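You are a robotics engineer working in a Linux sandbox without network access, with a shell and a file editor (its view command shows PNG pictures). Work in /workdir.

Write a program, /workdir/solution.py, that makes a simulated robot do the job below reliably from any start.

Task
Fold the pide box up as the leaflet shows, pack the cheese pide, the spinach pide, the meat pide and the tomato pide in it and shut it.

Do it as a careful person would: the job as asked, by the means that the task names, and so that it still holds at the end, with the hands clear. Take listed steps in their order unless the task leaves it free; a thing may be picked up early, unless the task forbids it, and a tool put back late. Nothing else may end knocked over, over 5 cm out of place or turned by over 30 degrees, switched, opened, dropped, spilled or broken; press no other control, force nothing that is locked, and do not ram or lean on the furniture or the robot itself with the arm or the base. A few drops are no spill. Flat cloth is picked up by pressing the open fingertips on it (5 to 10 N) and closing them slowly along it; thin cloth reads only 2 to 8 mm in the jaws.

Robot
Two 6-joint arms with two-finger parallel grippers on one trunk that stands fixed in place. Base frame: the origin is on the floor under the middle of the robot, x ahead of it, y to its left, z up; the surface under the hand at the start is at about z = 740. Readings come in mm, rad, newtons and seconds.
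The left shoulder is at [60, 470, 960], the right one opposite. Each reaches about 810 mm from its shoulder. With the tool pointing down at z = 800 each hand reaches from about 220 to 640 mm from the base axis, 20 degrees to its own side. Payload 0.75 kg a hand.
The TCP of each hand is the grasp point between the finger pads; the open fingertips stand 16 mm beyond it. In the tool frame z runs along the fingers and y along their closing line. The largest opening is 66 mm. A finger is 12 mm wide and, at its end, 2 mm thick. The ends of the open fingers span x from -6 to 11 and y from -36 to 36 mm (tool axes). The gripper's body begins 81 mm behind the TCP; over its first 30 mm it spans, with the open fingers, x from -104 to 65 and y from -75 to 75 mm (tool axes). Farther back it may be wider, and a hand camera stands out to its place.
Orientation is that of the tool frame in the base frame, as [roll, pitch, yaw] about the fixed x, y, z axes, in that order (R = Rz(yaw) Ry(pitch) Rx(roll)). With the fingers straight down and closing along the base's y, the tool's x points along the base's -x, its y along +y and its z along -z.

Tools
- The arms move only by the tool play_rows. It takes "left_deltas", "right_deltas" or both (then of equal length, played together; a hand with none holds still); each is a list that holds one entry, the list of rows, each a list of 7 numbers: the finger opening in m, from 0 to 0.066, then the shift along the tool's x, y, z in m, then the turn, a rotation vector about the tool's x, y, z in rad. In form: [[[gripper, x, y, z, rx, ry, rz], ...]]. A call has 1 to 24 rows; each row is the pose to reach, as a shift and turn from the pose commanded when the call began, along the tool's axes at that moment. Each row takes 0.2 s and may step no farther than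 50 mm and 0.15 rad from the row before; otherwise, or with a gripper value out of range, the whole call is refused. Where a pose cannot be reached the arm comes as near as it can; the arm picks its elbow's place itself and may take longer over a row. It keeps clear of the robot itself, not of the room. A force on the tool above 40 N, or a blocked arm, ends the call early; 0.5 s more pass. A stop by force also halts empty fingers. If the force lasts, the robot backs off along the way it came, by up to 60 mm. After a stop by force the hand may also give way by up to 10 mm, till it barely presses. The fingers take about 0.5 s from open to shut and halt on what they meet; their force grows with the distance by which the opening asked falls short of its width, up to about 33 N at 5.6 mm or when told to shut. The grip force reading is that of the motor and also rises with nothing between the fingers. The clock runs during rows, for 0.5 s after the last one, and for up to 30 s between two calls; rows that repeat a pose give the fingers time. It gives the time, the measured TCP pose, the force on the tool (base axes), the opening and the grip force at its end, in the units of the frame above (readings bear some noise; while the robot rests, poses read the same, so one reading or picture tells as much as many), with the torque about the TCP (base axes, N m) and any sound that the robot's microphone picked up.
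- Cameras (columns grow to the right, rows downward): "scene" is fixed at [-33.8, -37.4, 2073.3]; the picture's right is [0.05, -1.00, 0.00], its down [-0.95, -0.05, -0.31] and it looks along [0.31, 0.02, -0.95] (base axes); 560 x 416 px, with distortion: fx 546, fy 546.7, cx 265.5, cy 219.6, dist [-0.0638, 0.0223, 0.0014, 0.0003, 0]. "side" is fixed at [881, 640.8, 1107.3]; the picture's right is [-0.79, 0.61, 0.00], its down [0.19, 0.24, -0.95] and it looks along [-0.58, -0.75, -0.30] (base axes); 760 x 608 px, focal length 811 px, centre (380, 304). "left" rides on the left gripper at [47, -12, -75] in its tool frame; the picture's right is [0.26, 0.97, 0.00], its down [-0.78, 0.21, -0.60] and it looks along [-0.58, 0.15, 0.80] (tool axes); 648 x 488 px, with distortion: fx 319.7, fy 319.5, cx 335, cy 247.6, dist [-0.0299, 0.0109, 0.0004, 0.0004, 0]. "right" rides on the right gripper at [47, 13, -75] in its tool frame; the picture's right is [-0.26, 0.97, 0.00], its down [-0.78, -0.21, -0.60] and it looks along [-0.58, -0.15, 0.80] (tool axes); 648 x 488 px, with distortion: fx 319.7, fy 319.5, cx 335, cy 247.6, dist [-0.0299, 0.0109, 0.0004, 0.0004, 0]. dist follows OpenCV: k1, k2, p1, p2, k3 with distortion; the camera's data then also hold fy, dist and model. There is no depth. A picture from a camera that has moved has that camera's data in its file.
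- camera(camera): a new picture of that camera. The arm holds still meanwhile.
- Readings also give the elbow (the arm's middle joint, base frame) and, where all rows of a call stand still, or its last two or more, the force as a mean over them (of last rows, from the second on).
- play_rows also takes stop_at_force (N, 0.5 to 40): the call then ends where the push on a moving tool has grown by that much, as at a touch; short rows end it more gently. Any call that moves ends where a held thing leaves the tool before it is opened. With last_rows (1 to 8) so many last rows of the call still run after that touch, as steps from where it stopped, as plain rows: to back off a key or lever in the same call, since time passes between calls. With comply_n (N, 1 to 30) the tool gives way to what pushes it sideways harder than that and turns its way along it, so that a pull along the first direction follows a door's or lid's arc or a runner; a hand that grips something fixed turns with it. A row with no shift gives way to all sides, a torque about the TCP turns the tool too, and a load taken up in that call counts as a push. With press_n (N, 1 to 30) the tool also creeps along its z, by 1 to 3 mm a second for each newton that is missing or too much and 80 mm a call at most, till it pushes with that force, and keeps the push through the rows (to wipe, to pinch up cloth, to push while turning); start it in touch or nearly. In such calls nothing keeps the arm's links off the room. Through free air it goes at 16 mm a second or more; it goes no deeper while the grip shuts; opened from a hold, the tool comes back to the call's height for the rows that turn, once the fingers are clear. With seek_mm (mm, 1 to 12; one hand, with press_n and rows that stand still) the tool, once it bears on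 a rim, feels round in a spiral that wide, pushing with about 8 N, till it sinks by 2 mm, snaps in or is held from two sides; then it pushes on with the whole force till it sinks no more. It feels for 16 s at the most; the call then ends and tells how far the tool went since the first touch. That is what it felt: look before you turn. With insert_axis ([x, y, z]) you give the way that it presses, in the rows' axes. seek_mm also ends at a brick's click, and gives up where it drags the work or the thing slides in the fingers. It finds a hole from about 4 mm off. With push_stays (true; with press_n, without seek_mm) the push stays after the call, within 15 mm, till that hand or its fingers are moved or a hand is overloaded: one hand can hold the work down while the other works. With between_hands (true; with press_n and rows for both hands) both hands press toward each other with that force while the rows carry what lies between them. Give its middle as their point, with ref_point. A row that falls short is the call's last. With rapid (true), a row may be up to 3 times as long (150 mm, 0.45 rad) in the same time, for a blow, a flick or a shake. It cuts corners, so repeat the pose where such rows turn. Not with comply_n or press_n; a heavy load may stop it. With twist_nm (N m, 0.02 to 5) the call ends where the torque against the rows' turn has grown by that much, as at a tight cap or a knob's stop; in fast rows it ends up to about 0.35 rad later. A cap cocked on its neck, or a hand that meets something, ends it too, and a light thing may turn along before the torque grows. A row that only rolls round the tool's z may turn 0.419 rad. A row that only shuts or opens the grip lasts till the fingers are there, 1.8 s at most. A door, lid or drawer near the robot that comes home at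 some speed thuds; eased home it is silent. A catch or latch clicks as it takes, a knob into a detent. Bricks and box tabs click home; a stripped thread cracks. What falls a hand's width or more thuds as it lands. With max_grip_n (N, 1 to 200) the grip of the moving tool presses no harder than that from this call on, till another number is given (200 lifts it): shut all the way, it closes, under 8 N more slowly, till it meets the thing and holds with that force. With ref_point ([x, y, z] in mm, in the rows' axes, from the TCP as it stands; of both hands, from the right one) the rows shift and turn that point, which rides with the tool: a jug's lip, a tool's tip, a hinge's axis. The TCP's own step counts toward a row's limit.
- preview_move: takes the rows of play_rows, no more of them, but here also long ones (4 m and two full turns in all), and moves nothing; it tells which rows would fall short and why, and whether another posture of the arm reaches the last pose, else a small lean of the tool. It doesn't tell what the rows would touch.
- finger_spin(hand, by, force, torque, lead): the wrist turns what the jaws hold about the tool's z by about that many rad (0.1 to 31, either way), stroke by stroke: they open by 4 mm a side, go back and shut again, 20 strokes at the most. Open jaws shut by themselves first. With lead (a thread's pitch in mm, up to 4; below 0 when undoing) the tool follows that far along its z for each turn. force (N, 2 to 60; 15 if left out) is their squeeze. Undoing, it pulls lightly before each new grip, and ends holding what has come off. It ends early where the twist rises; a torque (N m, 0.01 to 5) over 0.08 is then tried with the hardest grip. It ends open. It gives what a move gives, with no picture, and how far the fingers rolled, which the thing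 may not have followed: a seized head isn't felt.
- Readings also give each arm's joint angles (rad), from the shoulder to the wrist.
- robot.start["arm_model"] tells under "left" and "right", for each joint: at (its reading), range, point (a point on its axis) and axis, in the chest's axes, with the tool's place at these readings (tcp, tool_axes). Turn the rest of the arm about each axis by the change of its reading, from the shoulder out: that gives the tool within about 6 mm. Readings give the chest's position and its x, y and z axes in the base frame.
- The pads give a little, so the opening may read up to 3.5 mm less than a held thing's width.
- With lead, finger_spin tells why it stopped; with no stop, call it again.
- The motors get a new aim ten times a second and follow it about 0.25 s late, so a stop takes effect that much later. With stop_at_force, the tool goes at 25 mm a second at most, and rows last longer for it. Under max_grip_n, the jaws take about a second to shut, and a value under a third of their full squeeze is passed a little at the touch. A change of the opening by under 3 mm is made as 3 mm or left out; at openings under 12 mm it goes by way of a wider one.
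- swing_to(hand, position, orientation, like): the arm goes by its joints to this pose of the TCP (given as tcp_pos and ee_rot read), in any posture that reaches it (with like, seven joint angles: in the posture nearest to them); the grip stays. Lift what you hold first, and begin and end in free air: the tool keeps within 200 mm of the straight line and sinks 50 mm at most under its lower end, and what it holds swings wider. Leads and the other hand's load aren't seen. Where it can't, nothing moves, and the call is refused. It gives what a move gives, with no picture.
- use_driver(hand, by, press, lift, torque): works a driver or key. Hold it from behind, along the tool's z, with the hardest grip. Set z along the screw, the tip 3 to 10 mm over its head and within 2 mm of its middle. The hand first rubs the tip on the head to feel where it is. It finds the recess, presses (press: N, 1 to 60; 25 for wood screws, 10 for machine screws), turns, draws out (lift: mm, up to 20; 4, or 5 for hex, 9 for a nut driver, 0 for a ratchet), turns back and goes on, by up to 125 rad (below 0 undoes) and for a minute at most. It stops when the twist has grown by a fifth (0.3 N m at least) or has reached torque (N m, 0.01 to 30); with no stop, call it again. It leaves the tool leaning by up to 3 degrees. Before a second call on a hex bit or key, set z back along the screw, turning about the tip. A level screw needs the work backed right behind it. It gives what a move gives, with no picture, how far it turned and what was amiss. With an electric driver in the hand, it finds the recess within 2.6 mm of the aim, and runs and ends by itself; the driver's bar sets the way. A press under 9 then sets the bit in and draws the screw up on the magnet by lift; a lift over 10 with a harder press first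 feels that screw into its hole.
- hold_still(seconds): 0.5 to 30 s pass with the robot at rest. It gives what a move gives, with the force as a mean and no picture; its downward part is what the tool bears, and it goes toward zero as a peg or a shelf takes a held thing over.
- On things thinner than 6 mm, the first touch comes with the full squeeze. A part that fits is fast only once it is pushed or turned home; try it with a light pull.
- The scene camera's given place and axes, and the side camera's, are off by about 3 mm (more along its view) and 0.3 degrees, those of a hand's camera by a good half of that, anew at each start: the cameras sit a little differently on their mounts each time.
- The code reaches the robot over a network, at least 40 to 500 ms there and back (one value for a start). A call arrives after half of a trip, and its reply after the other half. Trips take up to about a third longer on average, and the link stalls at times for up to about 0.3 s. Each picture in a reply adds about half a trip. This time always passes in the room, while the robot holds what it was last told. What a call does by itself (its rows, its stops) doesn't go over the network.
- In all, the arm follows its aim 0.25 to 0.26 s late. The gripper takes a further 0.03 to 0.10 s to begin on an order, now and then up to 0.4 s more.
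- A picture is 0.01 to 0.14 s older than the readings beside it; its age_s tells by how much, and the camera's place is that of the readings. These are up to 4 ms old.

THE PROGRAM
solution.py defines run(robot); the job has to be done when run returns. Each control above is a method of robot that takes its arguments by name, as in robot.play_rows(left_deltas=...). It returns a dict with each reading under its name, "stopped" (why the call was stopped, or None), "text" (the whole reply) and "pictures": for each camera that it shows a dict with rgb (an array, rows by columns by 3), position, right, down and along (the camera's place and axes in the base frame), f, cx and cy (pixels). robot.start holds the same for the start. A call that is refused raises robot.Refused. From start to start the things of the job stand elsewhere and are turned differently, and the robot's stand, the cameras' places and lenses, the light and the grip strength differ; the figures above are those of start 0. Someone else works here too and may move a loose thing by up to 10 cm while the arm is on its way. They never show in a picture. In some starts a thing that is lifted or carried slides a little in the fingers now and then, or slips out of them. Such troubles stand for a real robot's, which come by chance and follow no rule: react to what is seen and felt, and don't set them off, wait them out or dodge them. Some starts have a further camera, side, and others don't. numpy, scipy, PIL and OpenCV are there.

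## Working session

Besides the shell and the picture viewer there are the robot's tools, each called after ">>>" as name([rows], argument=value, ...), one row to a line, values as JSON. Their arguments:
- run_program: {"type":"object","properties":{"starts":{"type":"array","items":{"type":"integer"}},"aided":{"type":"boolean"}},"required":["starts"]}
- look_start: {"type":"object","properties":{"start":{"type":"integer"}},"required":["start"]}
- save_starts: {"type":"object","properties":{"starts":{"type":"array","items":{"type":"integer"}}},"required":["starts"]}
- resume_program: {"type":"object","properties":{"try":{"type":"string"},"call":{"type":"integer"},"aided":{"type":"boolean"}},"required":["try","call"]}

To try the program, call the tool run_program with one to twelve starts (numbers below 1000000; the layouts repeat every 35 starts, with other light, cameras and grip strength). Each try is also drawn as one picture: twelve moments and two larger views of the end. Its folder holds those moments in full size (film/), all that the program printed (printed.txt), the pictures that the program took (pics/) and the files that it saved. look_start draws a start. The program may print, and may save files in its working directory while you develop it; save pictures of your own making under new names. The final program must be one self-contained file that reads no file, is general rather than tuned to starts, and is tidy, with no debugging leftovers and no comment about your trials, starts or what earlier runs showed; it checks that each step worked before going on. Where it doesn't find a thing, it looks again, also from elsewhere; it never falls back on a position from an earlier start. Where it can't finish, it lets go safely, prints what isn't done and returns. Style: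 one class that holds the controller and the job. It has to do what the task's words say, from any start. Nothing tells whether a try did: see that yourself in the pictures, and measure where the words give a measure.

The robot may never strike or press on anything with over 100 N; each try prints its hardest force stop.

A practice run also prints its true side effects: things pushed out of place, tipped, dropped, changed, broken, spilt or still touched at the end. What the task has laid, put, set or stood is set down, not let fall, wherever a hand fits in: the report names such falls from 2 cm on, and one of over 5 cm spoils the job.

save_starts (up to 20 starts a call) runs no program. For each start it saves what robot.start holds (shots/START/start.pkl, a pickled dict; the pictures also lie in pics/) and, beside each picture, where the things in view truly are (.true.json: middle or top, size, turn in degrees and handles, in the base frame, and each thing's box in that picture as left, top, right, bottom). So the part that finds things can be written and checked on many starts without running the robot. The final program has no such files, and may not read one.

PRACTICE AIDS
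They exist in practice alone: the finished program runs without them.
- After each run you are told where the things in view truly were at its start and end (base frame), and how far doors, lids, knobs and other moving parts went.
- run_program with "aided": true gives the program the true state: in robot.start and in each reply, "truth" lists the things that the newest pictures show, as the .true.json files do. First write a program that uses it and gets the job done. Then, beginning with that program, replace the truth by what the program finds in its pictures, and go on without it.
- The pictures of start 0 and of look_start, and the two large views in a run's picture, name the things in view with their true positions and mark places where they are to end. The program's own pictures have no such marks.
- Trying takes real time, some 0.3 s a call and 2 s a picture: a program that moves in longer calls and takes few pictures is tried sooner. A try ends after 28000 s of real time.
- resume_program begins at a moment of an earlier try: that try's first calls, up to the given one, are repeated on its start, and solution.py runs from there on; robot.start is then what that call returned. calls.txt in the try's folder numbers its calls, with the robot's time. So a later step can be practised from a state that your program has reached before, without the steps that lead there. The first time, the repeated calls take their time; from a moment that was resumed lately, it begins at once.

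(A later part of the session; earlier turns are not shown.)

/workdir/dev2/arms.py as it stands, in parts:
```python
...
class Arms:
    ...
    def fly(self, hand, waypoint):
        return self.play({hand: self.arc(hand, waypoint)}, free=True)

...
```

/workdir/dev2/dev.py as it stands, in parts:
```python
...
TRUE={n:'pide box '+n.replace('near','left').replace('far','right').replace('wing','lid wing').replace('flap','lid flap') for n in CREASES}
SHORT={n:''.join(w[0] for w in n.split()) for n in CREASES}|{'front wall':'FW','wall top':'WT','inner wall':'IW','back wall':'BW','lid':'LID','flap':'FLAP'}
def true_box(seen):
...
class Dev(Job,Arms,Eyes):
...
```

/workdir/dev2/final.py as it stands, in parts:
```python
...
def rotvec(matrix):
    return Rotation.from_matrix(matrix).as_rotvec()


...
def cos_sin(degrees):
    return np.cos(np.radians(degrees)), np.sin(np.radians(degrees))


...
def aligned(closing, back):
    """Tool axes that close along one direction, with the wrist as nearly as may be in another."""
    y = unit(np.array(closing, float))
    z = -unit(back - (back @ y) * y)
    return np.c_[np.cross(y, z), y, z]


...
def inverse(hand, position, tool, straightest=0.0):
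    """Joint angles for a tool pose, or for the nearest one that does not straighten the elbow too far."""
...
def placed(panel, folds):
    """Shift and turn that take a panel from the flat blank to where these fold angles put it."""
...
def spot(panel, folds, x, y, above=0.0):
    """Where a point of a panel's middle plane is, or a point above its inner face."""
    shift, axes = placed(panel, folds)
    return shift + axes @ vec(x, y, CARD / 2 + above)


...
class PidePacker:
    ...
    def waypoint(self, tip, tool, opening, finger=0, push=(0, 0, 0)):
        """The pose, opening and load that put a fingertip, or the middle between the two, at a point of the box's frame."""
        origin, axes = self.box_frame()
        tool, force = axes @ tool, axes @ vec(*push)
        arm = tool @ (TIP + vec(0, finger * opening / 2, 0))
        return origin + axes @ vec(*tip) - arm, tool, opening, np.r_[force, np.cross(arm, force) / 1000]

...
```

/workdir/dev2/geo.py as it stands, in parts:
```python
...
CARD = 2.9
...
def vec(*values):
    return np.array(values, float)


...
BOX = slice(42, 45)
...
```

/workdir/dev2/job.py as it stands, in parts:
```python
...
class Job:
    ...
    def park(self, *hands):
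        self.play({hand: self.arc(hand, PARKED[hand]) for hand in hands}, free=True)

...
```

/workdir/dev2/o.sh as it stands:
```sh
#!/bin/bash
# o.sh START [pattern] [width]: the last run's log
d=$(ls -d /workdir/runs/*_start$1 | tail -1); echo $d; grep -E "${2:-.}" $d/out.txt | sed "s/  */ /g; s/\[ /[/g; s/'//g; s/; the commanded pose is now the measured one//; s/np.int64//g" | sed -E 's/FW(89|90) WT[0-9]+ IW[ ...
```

```bash
cd /workdir/dev2; for s in 27 28 31 33 45 61 64; do ./o.sh $s "." 175 | sed -n '/MARK fold the far wing/,/MARK turned near/p' | head -7; echo; done
```

```text
[325 738s] MARK fold the far wing 325
[328 752s] see left ok 83/10 tip [-125.6 241.4 169. ] moved [-0.5 0.4 -0.1] box [335. -9.8 1. ] err [-0.9 -2.3 1.1] BW43 LID-6 FLAP16 nfe88 nbe92 fs92 fbe92 fw90 | true BW40 n
[328 752s] CHECK left joints [-0.84, -0.04, 2.48, -0.75, 0.61, 2.92] line [25, 34, 525, 549]
[328 752s] CHECK left stand 6 line [25, 34, 525, 549]
[329 755s] CHECK left stand 9 line [25, 34, 525, 550]
[330 758s] pinches near wing left tip [-135.3 162.5 158.4] err [0.7 -0.3 1.1] rot [-0. -0.2 -0.4] F [1.7 -2.2 0.9] gap 2.8
[333 769s] pinches near wing left tip [-85.3 176.5 152.9] err [2.7 0.2 -0.2] rot [0. -0.5 -0.4] F [-4. 4.6 -0. ] gap 2.0

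[239 484s] MARK fold the far wing 239
[242 496s] see left ok 101/1 tip [-123.2 246.7 163.4] moved [0.3 0.8 0.3] box [331.5 -9.7 1. ] err [0.7 0.5 0.7] BW43 LID-9 FLAP20 nbe84 fs92 fbe93 fw90 | true BW41 nbe91
[242 496s] CHECK left joints [-0.77, -0.17, 2.49, -0.67, 0.72, 2.9] line [25, 34, 525, 549]
[242 496s] CHECK left stand 9 line [25, 34, 525, 549]
[243 498s] lost command left [8. -7.5 -1.3 13.2 7.7 -0.4]
[243 498s] CHECK left joints [-0.85, -0.07, 2.49, -0.76, 0.61, 2.94] line [25, 34, 525, 550]
[243 498s] CHECK left stand 5 line [25, 34, 525, 550]

[235 448s] MARK fold the far wing 235
[238 459s] see left ok 98/0 tip [-124.3 245.7 168.2] moved [0.6 0.2 0.9] box [327.8 -10.4 1.6] err [1.3 1.5 -0.1] BW45 LID-9 FLAP17 nfe88 nbe84 fs92 fbe92 fw93 | true BW41 fbe
[238 459s] CHECK left stand 6 line [25, 34, 525, 549]
[238 459s] CHECK left joints [-0.84, -0.06, 2.51, -0.86, 0.6, 2.95] line [25, 34, 525, 549]
[239 461s] RESET time_s: 461.2
left_tcp_pos: [186.2, 207.2, 866.8]
left_ee_rot: [2.658, 0.173, 0.009]

[244 493s] MARK fold the far wing 244
[247 505s] see left ok 95/0 tip [-125. 239.1 172.9] moved [-1. -0. 0.2] box [336.4 -14.9 0.6] err [0.4 -2.2 -0.2] BW43 LID-5 FLAP18 nfe88 nbe81 ffe88 fbe95 fw93 | true BW41 nb
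[247 505s] CHECK left stand 10 line [25, 34, 525, 549]
[249 510s] pinches near wing left tip [-136. 162.6 156.9] err [-0. -0.4 -0.1] rot [0.1 -0.3 -0.3] F [0.4 -1.8 -0.3] gap 3.4
[252 520s] pinches near wing left tip [-90.3 176.3 152.6] err [-2.1 -0.1 -0.2] rot [0.2 0.1 -0.6] F [-7.9 4.2 1.1] gap 1.9
[255 525s] judge [(268), (92)]
[255 525s] see left ok 248/0 tip [-122.2 192.7 227.6] moved [2.4 -0.2 0.9] box [335. -14.9 0.8] err [-1.3 -2.3 -0. ] BW43 LID-2 FLAP18 nfe88 nbe81 nw71 ffe88 fbe95 fw93 | true

[246 551s] MARK fold the far wing 246
[249 564s] see left ok 94/3 tip [-126.4 239.4 173.3] moved [0. -0.2 0.6] box [336.6 -16.3 1.2] err [-6.3 2.8 1.3] BW38 LID2 FLAP23 nbe86 fs93 ffe88 fbe95 fw94 | true BW41 nbe9
[249 564s] CHECK left joints [-0.81, -0.09, 2.41, -0.75, 0.65, 2.91] line [25, 34, 525, 549]
[249 564s] CHECK left stand 7 line [25, 34, 525, 549]
[251 570s] pinches near wing left tip [-136.9 163.8 156.8] err [-0.9 0.6 0. ] rot [0.3 -0.4 -0.6] F [-1.8 1. -0.5] gap 7.3
[254 580s] pinches near wing left tip [-85.8 175.9 151.8] err [2.2 -0.4 -0.5] rot [-0.2 -0.5 -0.7] F [-3.6 2.1 0.3] gap 2.0
[257 587s] judge [(254), (87)]

[233 455s] MARK fold the far wing 233
[236 467s] see left ok 87/7 tip [-122.1 237.3 179.4] moved [-0.4 0. 0.4] box [330.4 -11.6 1.1] err [3. -2. 0.3] BW43 LID-2 FLAP15 nfe88 nbe85 fs92 fbe93 fw93 | true BW42 fbe89
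[236 467s] CHECK left joints [-0.87, -0.07, 2.47, -0.73, 0.63, 2.91] line [25, 34, 525, 549]
[236 467s] CHECK left stand 4 line [25, 34, 525, 549]
[238 471s] pinches near wing left tip [-135.1 163.7 157.5] err [0.9 0.9 0.3] rot [-0.1 -0.4 -0.1] F [2.6 -1.8 2. ] gap 8.4
[241 481s] pinches near wing left tip [-86.7 175.7 152.9] err [1.3 -0.6 -0. ] rot [-0.1 -0.7 -0.7] F [-3.2 4.2 0.7] gap 2.1
[244 487s] judge [(215), (100)]

[239 508s] MARK fold the far wing 239
[243 522s] see left ok 87/0 tip [-124.2 237. 175.6] moved [-0.9 -0.3 0.9] box [331.1 -10.7 1.7] err [3.9 2.5 0.6] BW43 LID-3 FLAP14 nfe88 nbe84 fs92 fbe92 fw94 | true BW41 fbe
[243 522s] CHECK left stand 2 line [25, 34, 525, 549]
[245 528s] pinches near wing left tip [-139.9 163.3 156.4] err [-3.8 0.3 -0.8] rot [0.1 0. -0.3] F [1. -0.8 2.5] gap 2.2
[248 538s] pinches near wing left tip [-83.8 177.2 151.3] err [4.2 0.9 -1.5] rot [-0.2 -0.6 -0.4] F [0.4 0.3 0.2] gap 2.5
[251 544s] judge [(246), (157)]
[251 544s] see left ok 226/0 tip [-124.6 188.8 231.3] moved [1.6 -0.4 0.6] box [330.1 -10.7 1.7] err [3.1 2.2 0.3] BW39 LID2 FLAP14 nfe88 nbe84 nw74 fs92 fbe92 fw94 | true BW4
```

```bash
cd /workdir/runs; for s in 23 51 52 31; do echo == $s; sed -n '/MARK fold the far wing/,/MARK setback\|MARK turned near/p' 082_start$s/out.txt | grep -E "!!|lost|pinches" | cut -c1-420 | head -8; done; echo; cd /workdir/dev2; ./o.sh 51 "see|pinch|MARK|peek" 250 | sed -n '/MARK raise the lid/,/MARK fold the far wing/p'; grep -n "true BW" /workdir/runs/082_start51/out.txt | sed -n '1,8p' | sed 's/.*| true//'
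```

```text
== 23
[277 532s]    lost command left [ 34.5 -50.1  -1.2  60.6  53.8 -62.4]
[278 533s] pinches near wing left tip [-136.2  223.3  101.9] err [ -0.2  60.6 -55.3] rot [0.2 0.3 1.1] F [0.  1.9 2.9] gap 51.7
[283 546s]    lost command right [-12.8 -12.7   5.    2.9   9.5 -14.8]
== 51
[250 475s]    lost command left [ 30.7 -60.9  -6.6  63.   62.8 -44. ]
[251 477s] pinches near wing left tip [-135.4  220.5  114.1] err [  0.6  57.6 -43. ] rot [-0.  -0.2 -0.3] F [ 0.2 -0.4  2. ] gap 50.6
== 52
[242 505s]    lost command left [   1.1   -1.4    2.5   -3.5   -4.4 -113.7]
[243 506s] pinches near wing left tip [-140.9  222.4   87.4] err [ -4.8  59.4 -69.8] rot [1.3 1.1 1.6] F [ 0.5  0.1 -2.9] gap 49.8
== 31
[239 461s]    lost command left [ 14.2 -36.9  -0.8  44.4  24.9 -35.5]
[240 464s] pinches near wing left tip [-142.1  158.   148.5] err [-5.8 -4.7 -8.7] rot [ 0.   0.6 -0.9] F [-4.   2.5  2.4] gap 4.0
[243 474s] pinches near wing left tip [-86.8 170.8 141.9] err [  1.4  -5.4 -11.3] rot [-0.8  0.  -0.7] F [ 4.1 -2.4 -3.7] gap 2.2

[227 424s] MARK raise the lid 227
[229 426s] see left ok 48/0 tip [122.7 235.8 179.4] moved [0.4 -0.6 0.2] box [327.6 -13.2 0.3] err [2. -4.3 -0.4] FW88 WT87 IW90 BW42 FLAP16 nbe89 fs92 fbe90 | true BW41 ns92 nbe92 fs92
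[231 431s] pinches far wing left tip [136.9 162.1 155.8] err [0.8 -0.9 -1.3] rot [0.2 -0.1 0.2] F [2.3 -0.2 1.7] gap 6.5
[234 440s] pinches far wing left tip [88.6 178.2 153.3] err [0.5 1.8 0.4] rot [-0.4 -0.1 0.8] F [1. -0.2 1.7] gap 2.0
[237 446s] see left ok 155/1 tip [124.3 184.5 231.7] moved [-0.5 0.8 0.2] box [326.9 -13.1 -0.1] err [1.8 -5. -1.2] FW88 WT87 IW90 BW41 FLAP16 nbe89 fs92 fbe90 fw76 | true BW41 ns92 nbe92 fbe88
[238 446s] see scene ok 284/9 box [327.1 -12.3 0.1] err [2.1 -4.2 -1. ] FW87 WT87 IW90 BW41 LID-2 FLAP16 nfe88 nbe89 fs92 fbe90 fw76 | true BW41 ns92 nbe92 fbe88
[238 446s] MARK turned far wing 238
[240 452s] see left BAD 60/52 tip [104.3 292.1 174.4] moved [0.5 -0.3 -1.4] box [327.2 -12.1 0.2] err [2.1 -4. -0.8] FW87 WT88 IW90 BW41 FLAP16 nfe88 nbe89 fs92 fbe90 fw76 | true BW41 FLAP-3 ns92 nbe92
[242 458s] pinches far wing left tip [86.4 223. 117.2] err [5.8 2.7 2.4] rot [-0.3 -0.4 1.3] F [9.1 -2.9 0.3] gap 4.9
[245 462s] see left BAD 68/17 tip [111.6 286.1 200.4] moved [9.9 -3.2 -1.5] box [327.2 -13.2 2.3] err [2.3 -5.5 1. ] FW87 WT88 IW90 BW41 LID-5 FLAP16 nfe88 nbe89 fs92 fbe90 fw80 | true BW42 nbe92 fbe88
[246 462s] see scene ok 329/9 box [327.1 -12. -0.1] err [2.3 -4.4 -1.4] FW87 WT88 IW90 BW37 LID-3 FLAP16 nfe88 nbe88 fs92 fbe90 fw89 | true BW42 nbe92 fbe88
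[246 462s] MARK fold the far wing 246
```

```bash
cd /workdir/runs; python - <<'E'
import cv2,numpy as np,glob
def last(s,n,c): return cv2.resize(cv2.imread(f'082_start{s}/fit_{n:03d}_{c}.jpg'),(648,488))
ims=[last(51,249,'left'),last(23,276,'left'),last(64,243,'left'),last(39,252,'left')]
f=sorted(glob.glob('082_start39/fit_2[56]*scene.jpg')); print(f)
ims+=[cv2.resize(cv2.imread(x),(648,488)) for x in f[:2]]
cv2.imwrite('/tmp/v.png',np.vstack([np.hstack(ims[:3]),np.hstack(ims[3:])]))
E
```

```text
['082_start39/fit_250_scene.jpg', '082_start39/fit_261_scene.jpg']
```

View /tmp/v.png

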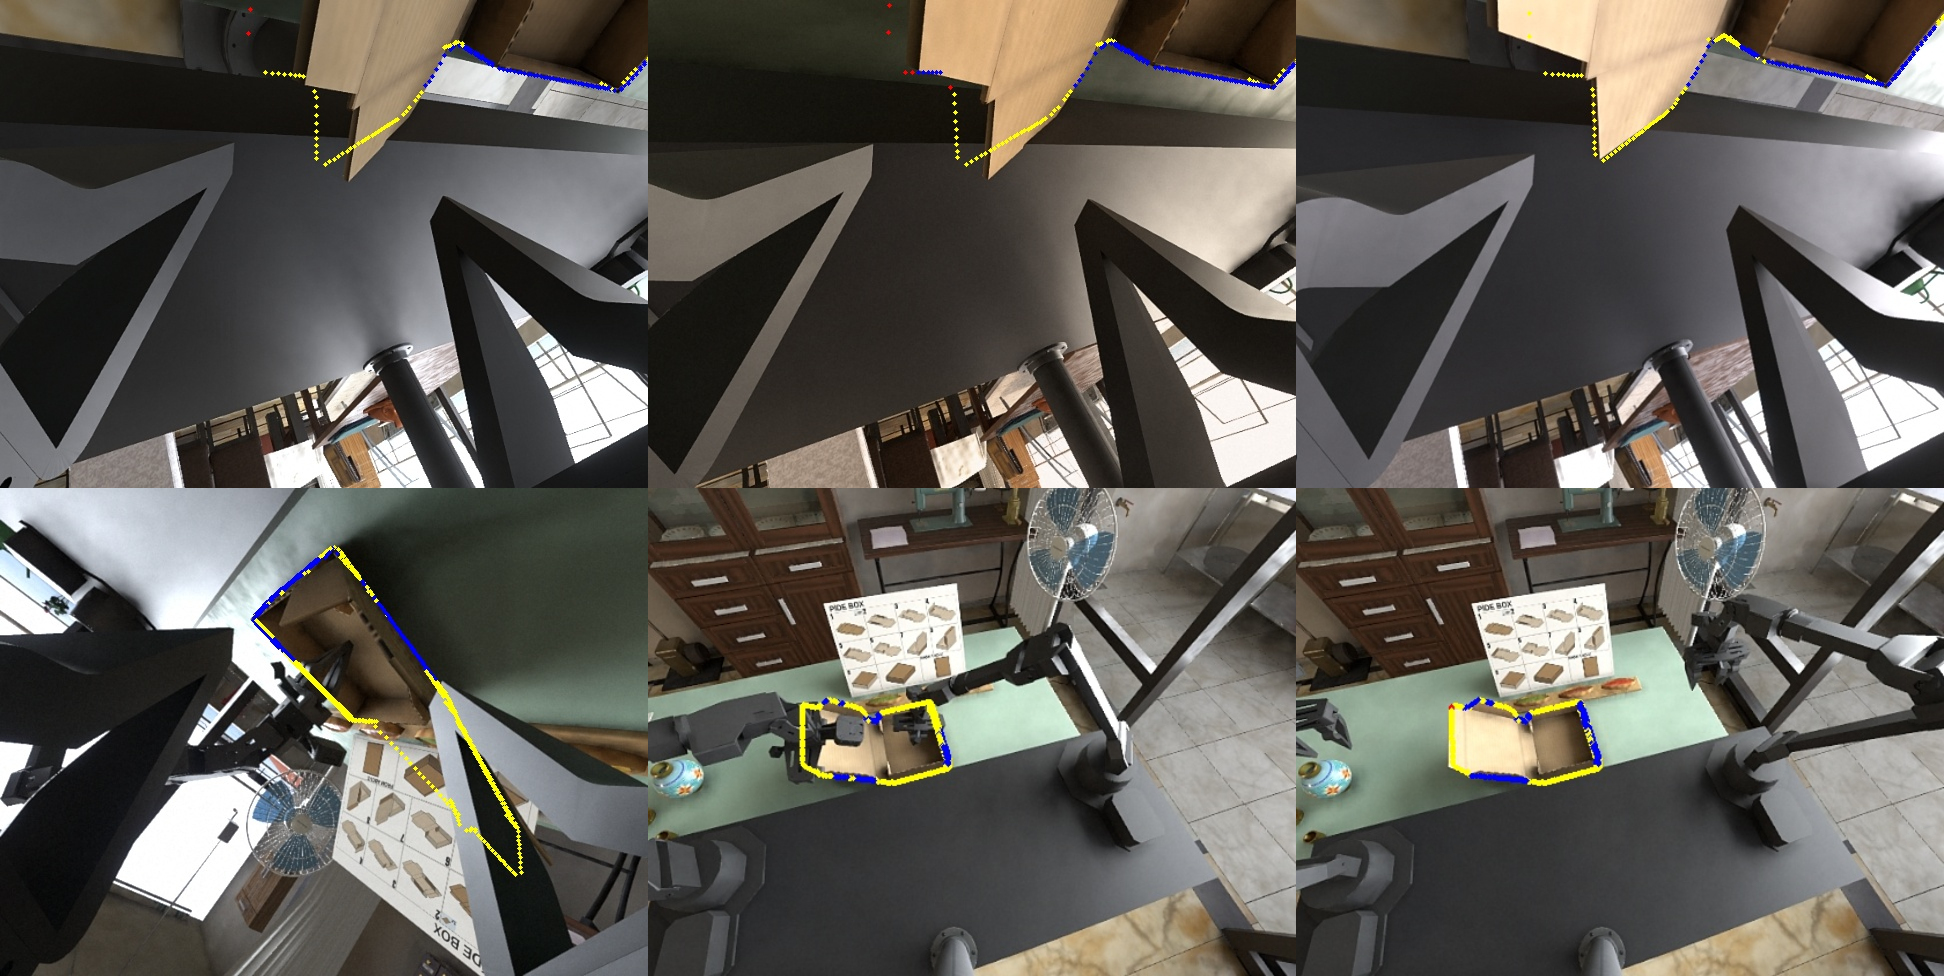

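```bash
cd /workdir/dev2; sed -n '/MARK prised flap/,/MARK setback 288/p' /workdir/runs/082_start39/out.txt | grep -E "true|peek|SETB|pinch" | sed -E 's/  */ /g; s/tip \[.*moved \[[^]]*\]//; s/FW[0-9]+ |WT[0-9]+ |IW[0-9]+ | [nf](s|fe|be)[0-9]+//g' | cut -c1-170 | head -32
cat > /workdir/solution.py <<'E'
import sys; sys.path.insert(0,'/workdir/dev2')
from dev import *
def run(robot):
    s=Dev(robot); s.state[BOX]=(332,-15,0); s.park('right')
    def fo(raised,t=0): return {'back wall':raised,'near wing':t}
    def tool(swung):
        axes,(c,si)=placed('near wing',fo(64))[1],cos_sin(swung); return aligned(axes[:,2],axes@vec(-si,c,0))
    def under(raised,swung,X,opening,back=0):
        T=tool(swung); return s.waypoint(spot('near wing',fo(raised),-X,280,-CARD/2)+(20-back)*T[:,2],T,opening,-1)
    def astride(raised,turned,back=0,reach=29):
        f=fo(raised,turned); u,l=(spot(p,f,-(107+k*reach),262,-CARD/2) for p,k in (('near wing',1),('lid',-1)))
        T=aligned(l-u,placed('lid',f)[1][:,1]); return s.waypoint((u+l)/2-T@vec(-7,0,back),T,66)
    def margin(name,w):
        P,R=s.command['left']; rows=[]
        for dx in np.linspace(40,-52,24): rows.append([w[2]/1000,*((w[0]+vec(dx,0,0)-P)@R/1000),*rotvec(R.T@w[1])])
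        t=robot.preview_move(left_deltas=[rows])['text']; print(name,w[0].round(),np.round(inverse('left',*w[:2]),2).tolist(),t[:260].replace('\n',' '))
    s.fly('left',under(40,-10,135,66,90))
    for raised in (30,36,42):
        for swung in (-10,-25): margin(f'under {raised} {swung}',under(raised,swung,135,66))
    margin('under 36 -10 gap 40',under(36,-10,135,40))
    s.fly('left',astride(42,70,120))
    for raised in (34,42):
        for t in (60,75): margin(f'astride {raised} {t}',astride(raised,t))
E
```

```text
[212 393s] peek scene [336. -15.6 -0.1] BW25 LID14 FLAP23 
[215 407s] peek scene [336.6 -15.6 -0.2] BW90 LID10 FLAP23 
[218 413s] see left ok 134/0  box [331.4 -16.1 0.3] err [-5.3 -0.6 0.5] BW44 LID-3 FLAP17 | true BW41 FLAP21
[219 413s] see scene ok 145/1 box [332.7 -15.8 0.3] err [-4. -0.3 0.5] BW44 LID-3 FLAP17 | true BW41 FLAP21
[221 415s] see left ok 19/0  box [332.3 -16.1 0.1] err [-4.4 -0.7 0.4] BW43 LID-2 FLAP16 | true BW41
[223 420s] pinches far wing left tip [136.5 162.6 154.4] err [ 0.5 -0.3 -2.8] rot [0.2 0.3 0. ] F [ 2. -0.5 0.9] gap 7.7
[226 430s] pinches far wing left tip [ 88.7 178.4 151.8] err [ 0.6 2.1 -1.3] rot [-0.5 0.1 0.7] F [ 4.7 -1.9 -2. ] gap 2.0
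[229 435s] see left ok 178/2  box [332.1 -16.1 0.1] err [-3.9 -2. -0.4] BW44 LID-3 FLAP16 fw77 | true BW41
[230 435s] see scene ok 161/2 box [332. -14.5 0.2] err [-4. -0.4 -0.3] BW44 LID-4 FLAP16 fw76 | true BW41
[232 441s] see left BAD 57/51  box [332. -14.6 0.5] err [-4.1 -0.5 0.1] BW44 LID-3 FLAP16 fw76 | true BW41 FLAP-3
[234 448s] pinches far wing left tip [ 84.4 220.2 119.2] err [3.8 2.8 1.1] rot [ 0.1 -0. 1. ] F [ 5.8 -0.8 1. ] gap 5.0
[237 452s] see left BAD 77/24  box [332.2 -14.3 1.6] err [-3.7 -0.7 0.8] BW43 LID-4 FLAP16 fw94 | true BW40
[238 452s] see scene ok 173/0 box [333.1 -13.6 0.6] err [-2.8 -0. -0.2] BW41 LID-4 FLAP16 fw88 | true BW40
[241 464s] see left ok 97/1  box [332.8 -13.7 0.8] err [-3.2 -0.1 0.1] BW44 LID-8 FLAP16 fw88 | true BW40
[243 469s] pinches near wing left tip [-136. 162.9 158.1] err [-0. 0.1 0.9] rot [ 0. -0.2 -0.1] F [-1.4 0.5 0.6] gap 2.5
[246 479s] pinches near wing left tip [-87.5 177.1 152.9] err [ 0.6 0.8 -0.4] rot [ 0.5 -0.1 -0.5] F [-4.6 4.3 2. ] gap 2.0
[249 484s] see left ok 244/3  box [333. -13.2 1.3] err [-3.3 0.3 0.6] BW45 LID-2 FLAP16 nw69 fw89 | true BW42
[250 484s] see scene ok 182/0 box [332.7 -13.5 1.1] err [-3.6 0.1 0.6] BW45 LID-2 FLAP16 nw69 fw89 | true BW42
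[252 488s] see left ok 241/0  box [332.7 -13.7 1.2] err [-3.7 -0. 0.6] BW45 LID-3 FLAP16 nw68 fw89 | true BW42 FLAP-3
[254 491s] SETBACK fold the near wing stopped in row 3 (left hand): the force on the tool passed its limit at 40 N (the readings are from after the stop); the commanded p
[261 500s] see scene ok 305/3 box [330.9 -19.8 1.1] err [-6.2 13.8 0.4] BW45 LID-3 FLAP15 nw68 fw88 | true FLAP-2 nw76 fw92
[267 514s] see left ok 251/2  box [332.2 -19.6 1.1] err [-5.1 0.3 0.5] BW45 LID-3 FLAP15 nw65 fw88 | true BW41 FLAP-2
[269 516s] SETBACK fold the near wing stopped in row 4 (left hand): the force on the tool passed its limit at 43 N (the readings are from after the stop); the commanded p
[276 525s] see scene ok 311/10 box [332.4 -21.9 1. ] err [-6.7 12.4 0.3] BW45 LID-4 FLAP15 nw65 fw88 | true LID-2 FLAP-30 nw76 fw92
[282 540s] see left BAD 184/65  box [332.6 -21.7 1.1] err [-6.4 1.4 0.6] BW45 LID-3 FLAP16 nw66 fw89 | true BW40 FLAP-30
[284 546s] pinches near wing left tip [-81.8 214.8 116.6] err [-1.3 -0. -4.5] rot [0.3 1.1 0.5] F [-0.6 -0.2 0.5] gap 0.0
[284 546s] SETBACK fold the near wing the near wing is not in the jaws
[291 555s] see scene ok 263/28 box [328.3 -27.4 1. ] err [-10.8 8.3 0.4] BW45 LID-4 FLAP15 nw65 fw88 | true LID-3 FLAP-30 nw76 fw92
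[297 569s] see left BAD 173/97  box [330.9 -27.2 1.2] err [-8.8 1.6 0.7] BW45 LID-4 FLAP15 nw64 fw88 | true BW32
[299 575s] pinches near wing left tip [-83.1 215.9 115.5] err [-2.6 0.6 -5. ] rot [-0. 1.2 0.4] F [-0.3 0.5 0.2] gap 0.0
[299 575s] SETBACK fold the near wing the near wing is not in the jaws
[306 584s] see scene ok 280/25 box [327.1 -31.2 1. ] err [-13.1 8.6 0.3] BW45 LID-5 FLAP15 nw65 fw87 | true LID-2 FLAP-30 nw76 fw92
```

>>> run_program(starts=[0], aided=true)

```text
start 0: the program ran to its end; ended at 15 s after 15 calls; force stops 0; side effects: none; picture: runs/083_start0/film.png
truly, at the start (base frame, mm): pide box middle [307.0, -75.0, 741.0], turned 21.0 degrees; cheese pide middle [562.0, 227.0, 763.0], turned -86.0 degrees; pide box inside top [306.0, -73.0, 743.0], turned 21.0 degrees; spinach pide middle [565.0, 73.0, 762.0], turned -91.0 degrees; meat pide middle [567.0, -81.0, 762.0], turned -87.0 degrees; tomato pide middle [569.0, -235.0, 763.0], turned -92.0 degrees; pide box right back ear middle [394.0, 76.0, 741.0], turned to 0.0 degrees (shut 90.0, open 0.0); pide box right lid wing middle [346.0, 175.0, 741.0], turned to 0.0 degrees (shut 90.0, open 0.0); pide box back wall middle [267.0, 29.0, 741.0], turned to -0.0 degrees (shut 90.0, open 0.0); pide box lid middle [230.0, 127.0, 741.0], turned to -0.0 degrees (shut 90.0, open 0.0); pide box right side middle [433.0, -27.0, 741.0], turned to 0.0 degrees (shut 90.0, open 0.0); pide box left side middle [180.0, -123.0, 741.0], turned to 0.0 degrees (shut 90.0, open 0.0); pide box front wall middle [346.0, -178.0, 741.0], turned to -0.0 degrees (shut 90.0, open 0.0); pide box lid flap middle [194.0, 222.0, 741.0], turned to 0.0 degrees (shut 90.0, open 0.0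); pide box left front ear middle [220.0, -228.0, 741.0], turned to -0.0 degrees (shut 90.0, open 0.0); pide box wall top middle [356.0, -204.0, 741.0], turned to -0.0 degrees (shut 90.0, open 0.0)
truly, at the end (base frame, mm): pide box middle [307.0, -75.0, 741.0], turned 21.0 degrees; cheese pide middle [562.0, 227.0, 763.0], turned -86.0 degrees; pide box inside top [306.0, -73.0, 743.0], turned 21.0 degrees; spinach pide middle [565.0, 73.0, 762.0], turned -91.0 degrees; meat pide middle [567.0, -81.0, 762.0], turned -87.0 degrees; tomato pide middle [569.0, -235.0, 763.0], turned -92.0 degrees; pide box lid flap middle [194.0, 222.0, 741.0], turned to 0.0 degrees (shut 90.0, open 0.0); pide box lid middle [230.0, 127.0, 741.0], turned to -0.0 degrees (shut 90.0, open 0.0); pide box right lid wing middle [346.0, 175.0, 741.0], turned to 0.0 degrees (shut 90.0, open 0.0); pide box left front ear middle [220.0, -228.0, 741.0], turned to -0.0 degrees (shut 90.0, open 0.0); pide box inner wall middle [365.0, -229.0, 741.0], turned to -0.0 degrees (shut 90.0, open 0.0); pide box wall top middle [356.0, -204.0, 741.0], turned to -0.0 degrees (shut 90.0, open 0.0); pide box left lid wing middle [111.0, 86.0, 741.0], turned to 0.0 degrees (shut 90.0, open 0.0); pide box front wall middle [346.0, -178.0, 741.0], turned to -0.0 degrees (shut 90.0, open 0.0); pide box back wall middle [267.0, 29.0, 741.0], turned to -0.0 degrees (shut 90.0, open 0.0); pide box right back ear middle [394.0, 76.0, 741.0], turned to 0.0 degrees (shut 90.0, open 0.0)
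truly, parts that move: pide box right back ear turns from 90 (shut) to 0 (open) degrees: 0 at the start, 0 to 0 on the way, 0 at the end; pide box right lid wing turns from 90 (shut) to 0 (open) degrees: 0 at the start, 0 to 0 on the way, 0 at the end; pide box back wall turns from 90 (shut) to 0 (open) degrees: -0 at the start, -0 to -0 on the way, -0 at the end; pide box lid turns from 90 (shut) to 0 (open) degrees: -0 at the start, -0 to -0 on the way, -0 at the end; pide box right side turns from 90 (shut) to 0 (open) degrees: 0 at the start, 0 to 0 on the way, 0 at the end; pide box left side turns from 90 (shut) to 0 (open) degrees: 0 at the start, 0 to 0 on the way, 0 at the end; pide box front wall turns from 90 (shut) to 0 (open) degrees: -0 at the start, -0 to -0 on the way, -0 at the end; pide box lid flap turns from 90 (shut) to 0 (open) degrees: 0 at the start, 0 to 0 on the way, 0 at the end
under 30 -10 [192. 209. 848.] [-0.81, -0.01, 2.49, -0.82, 0.62, 3.04] left hand would fall short: row 14, 15, 16, 17, 18, 19, 20, 21, 22, 23, 24 (row 14: the arm would meet the robot's body; short by 3.0 mm and 0.0 rad; no clear posture reaches the last pose from here)
under 30 -25 [191. 209. 849.] [-0.7, 0.13, 2.35, -0.81, 0.92, 3.13] left hand would fall short: row 1, 2, 3, 4, 5, 6, 7, 8, 9, 10, 11, 12, 13, 14, 15, 16, 17, 18, 19, 20, 21, 22, 23, 24 (row 1: joint 6 at its end (1 is at the shoulder); short by 26.0 mm and 0.07 rad; no clear posture reaches the last pose from here)
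under 36 -10 [192. 198. 865.] [-0.84, -0.04, 2.44, -0.75, 0.66, 2.92] every row is in reach
under 36 -25 [191. 198. 866.] [-0.73, 0.1, 2.31, -0.78, 0.96, 3.05] every row is in reach
under 42 -10 [192. 185. 881.] [-0.87, -0.06, 2.39, -0.69, 0.7, 2.82] every row is in reach
under 42 -25 [191. 186. 882.] [-0.76, 0.08, 2.27, -0.76, 0.99, 2.98] every row is in reach
under 36 -10 gap 40 [192. 209. 859.] [-0.81, -0.05, 2.48, -0.77, 0.65, 2.98] left hand would fall short: row 15, 16, 17, 18, 19, 20, 21, 22, 23, 24 (row 15: the arm would meet the robot's body; short by 3.0 mm and 0.0 rad; no clear posture reaches the last pose from here; it does with the tool turned by [0.262, -0.017, -0.035] rad abou
astride 34 60 [230. 225. 856.] [-0.44, 0.11, 2.71, -1.77, 0.87, 2.23] every row is in reach
astride 34 75 [234. 224. 857.] [-0.44, 0.11, 2.69, -1.76, 0.87, 2.08] every row is in reach
astride 42 60 [230. 207. 876.] [-0.59, -0.05, 2.63, -1.55, 0.67, 1.81] every row is in reach
astride 42 75 [234. 206. 877.] [-0.59, -0.05, 2.61, -1.54, 0.67, 1.66] every row is in reach
```

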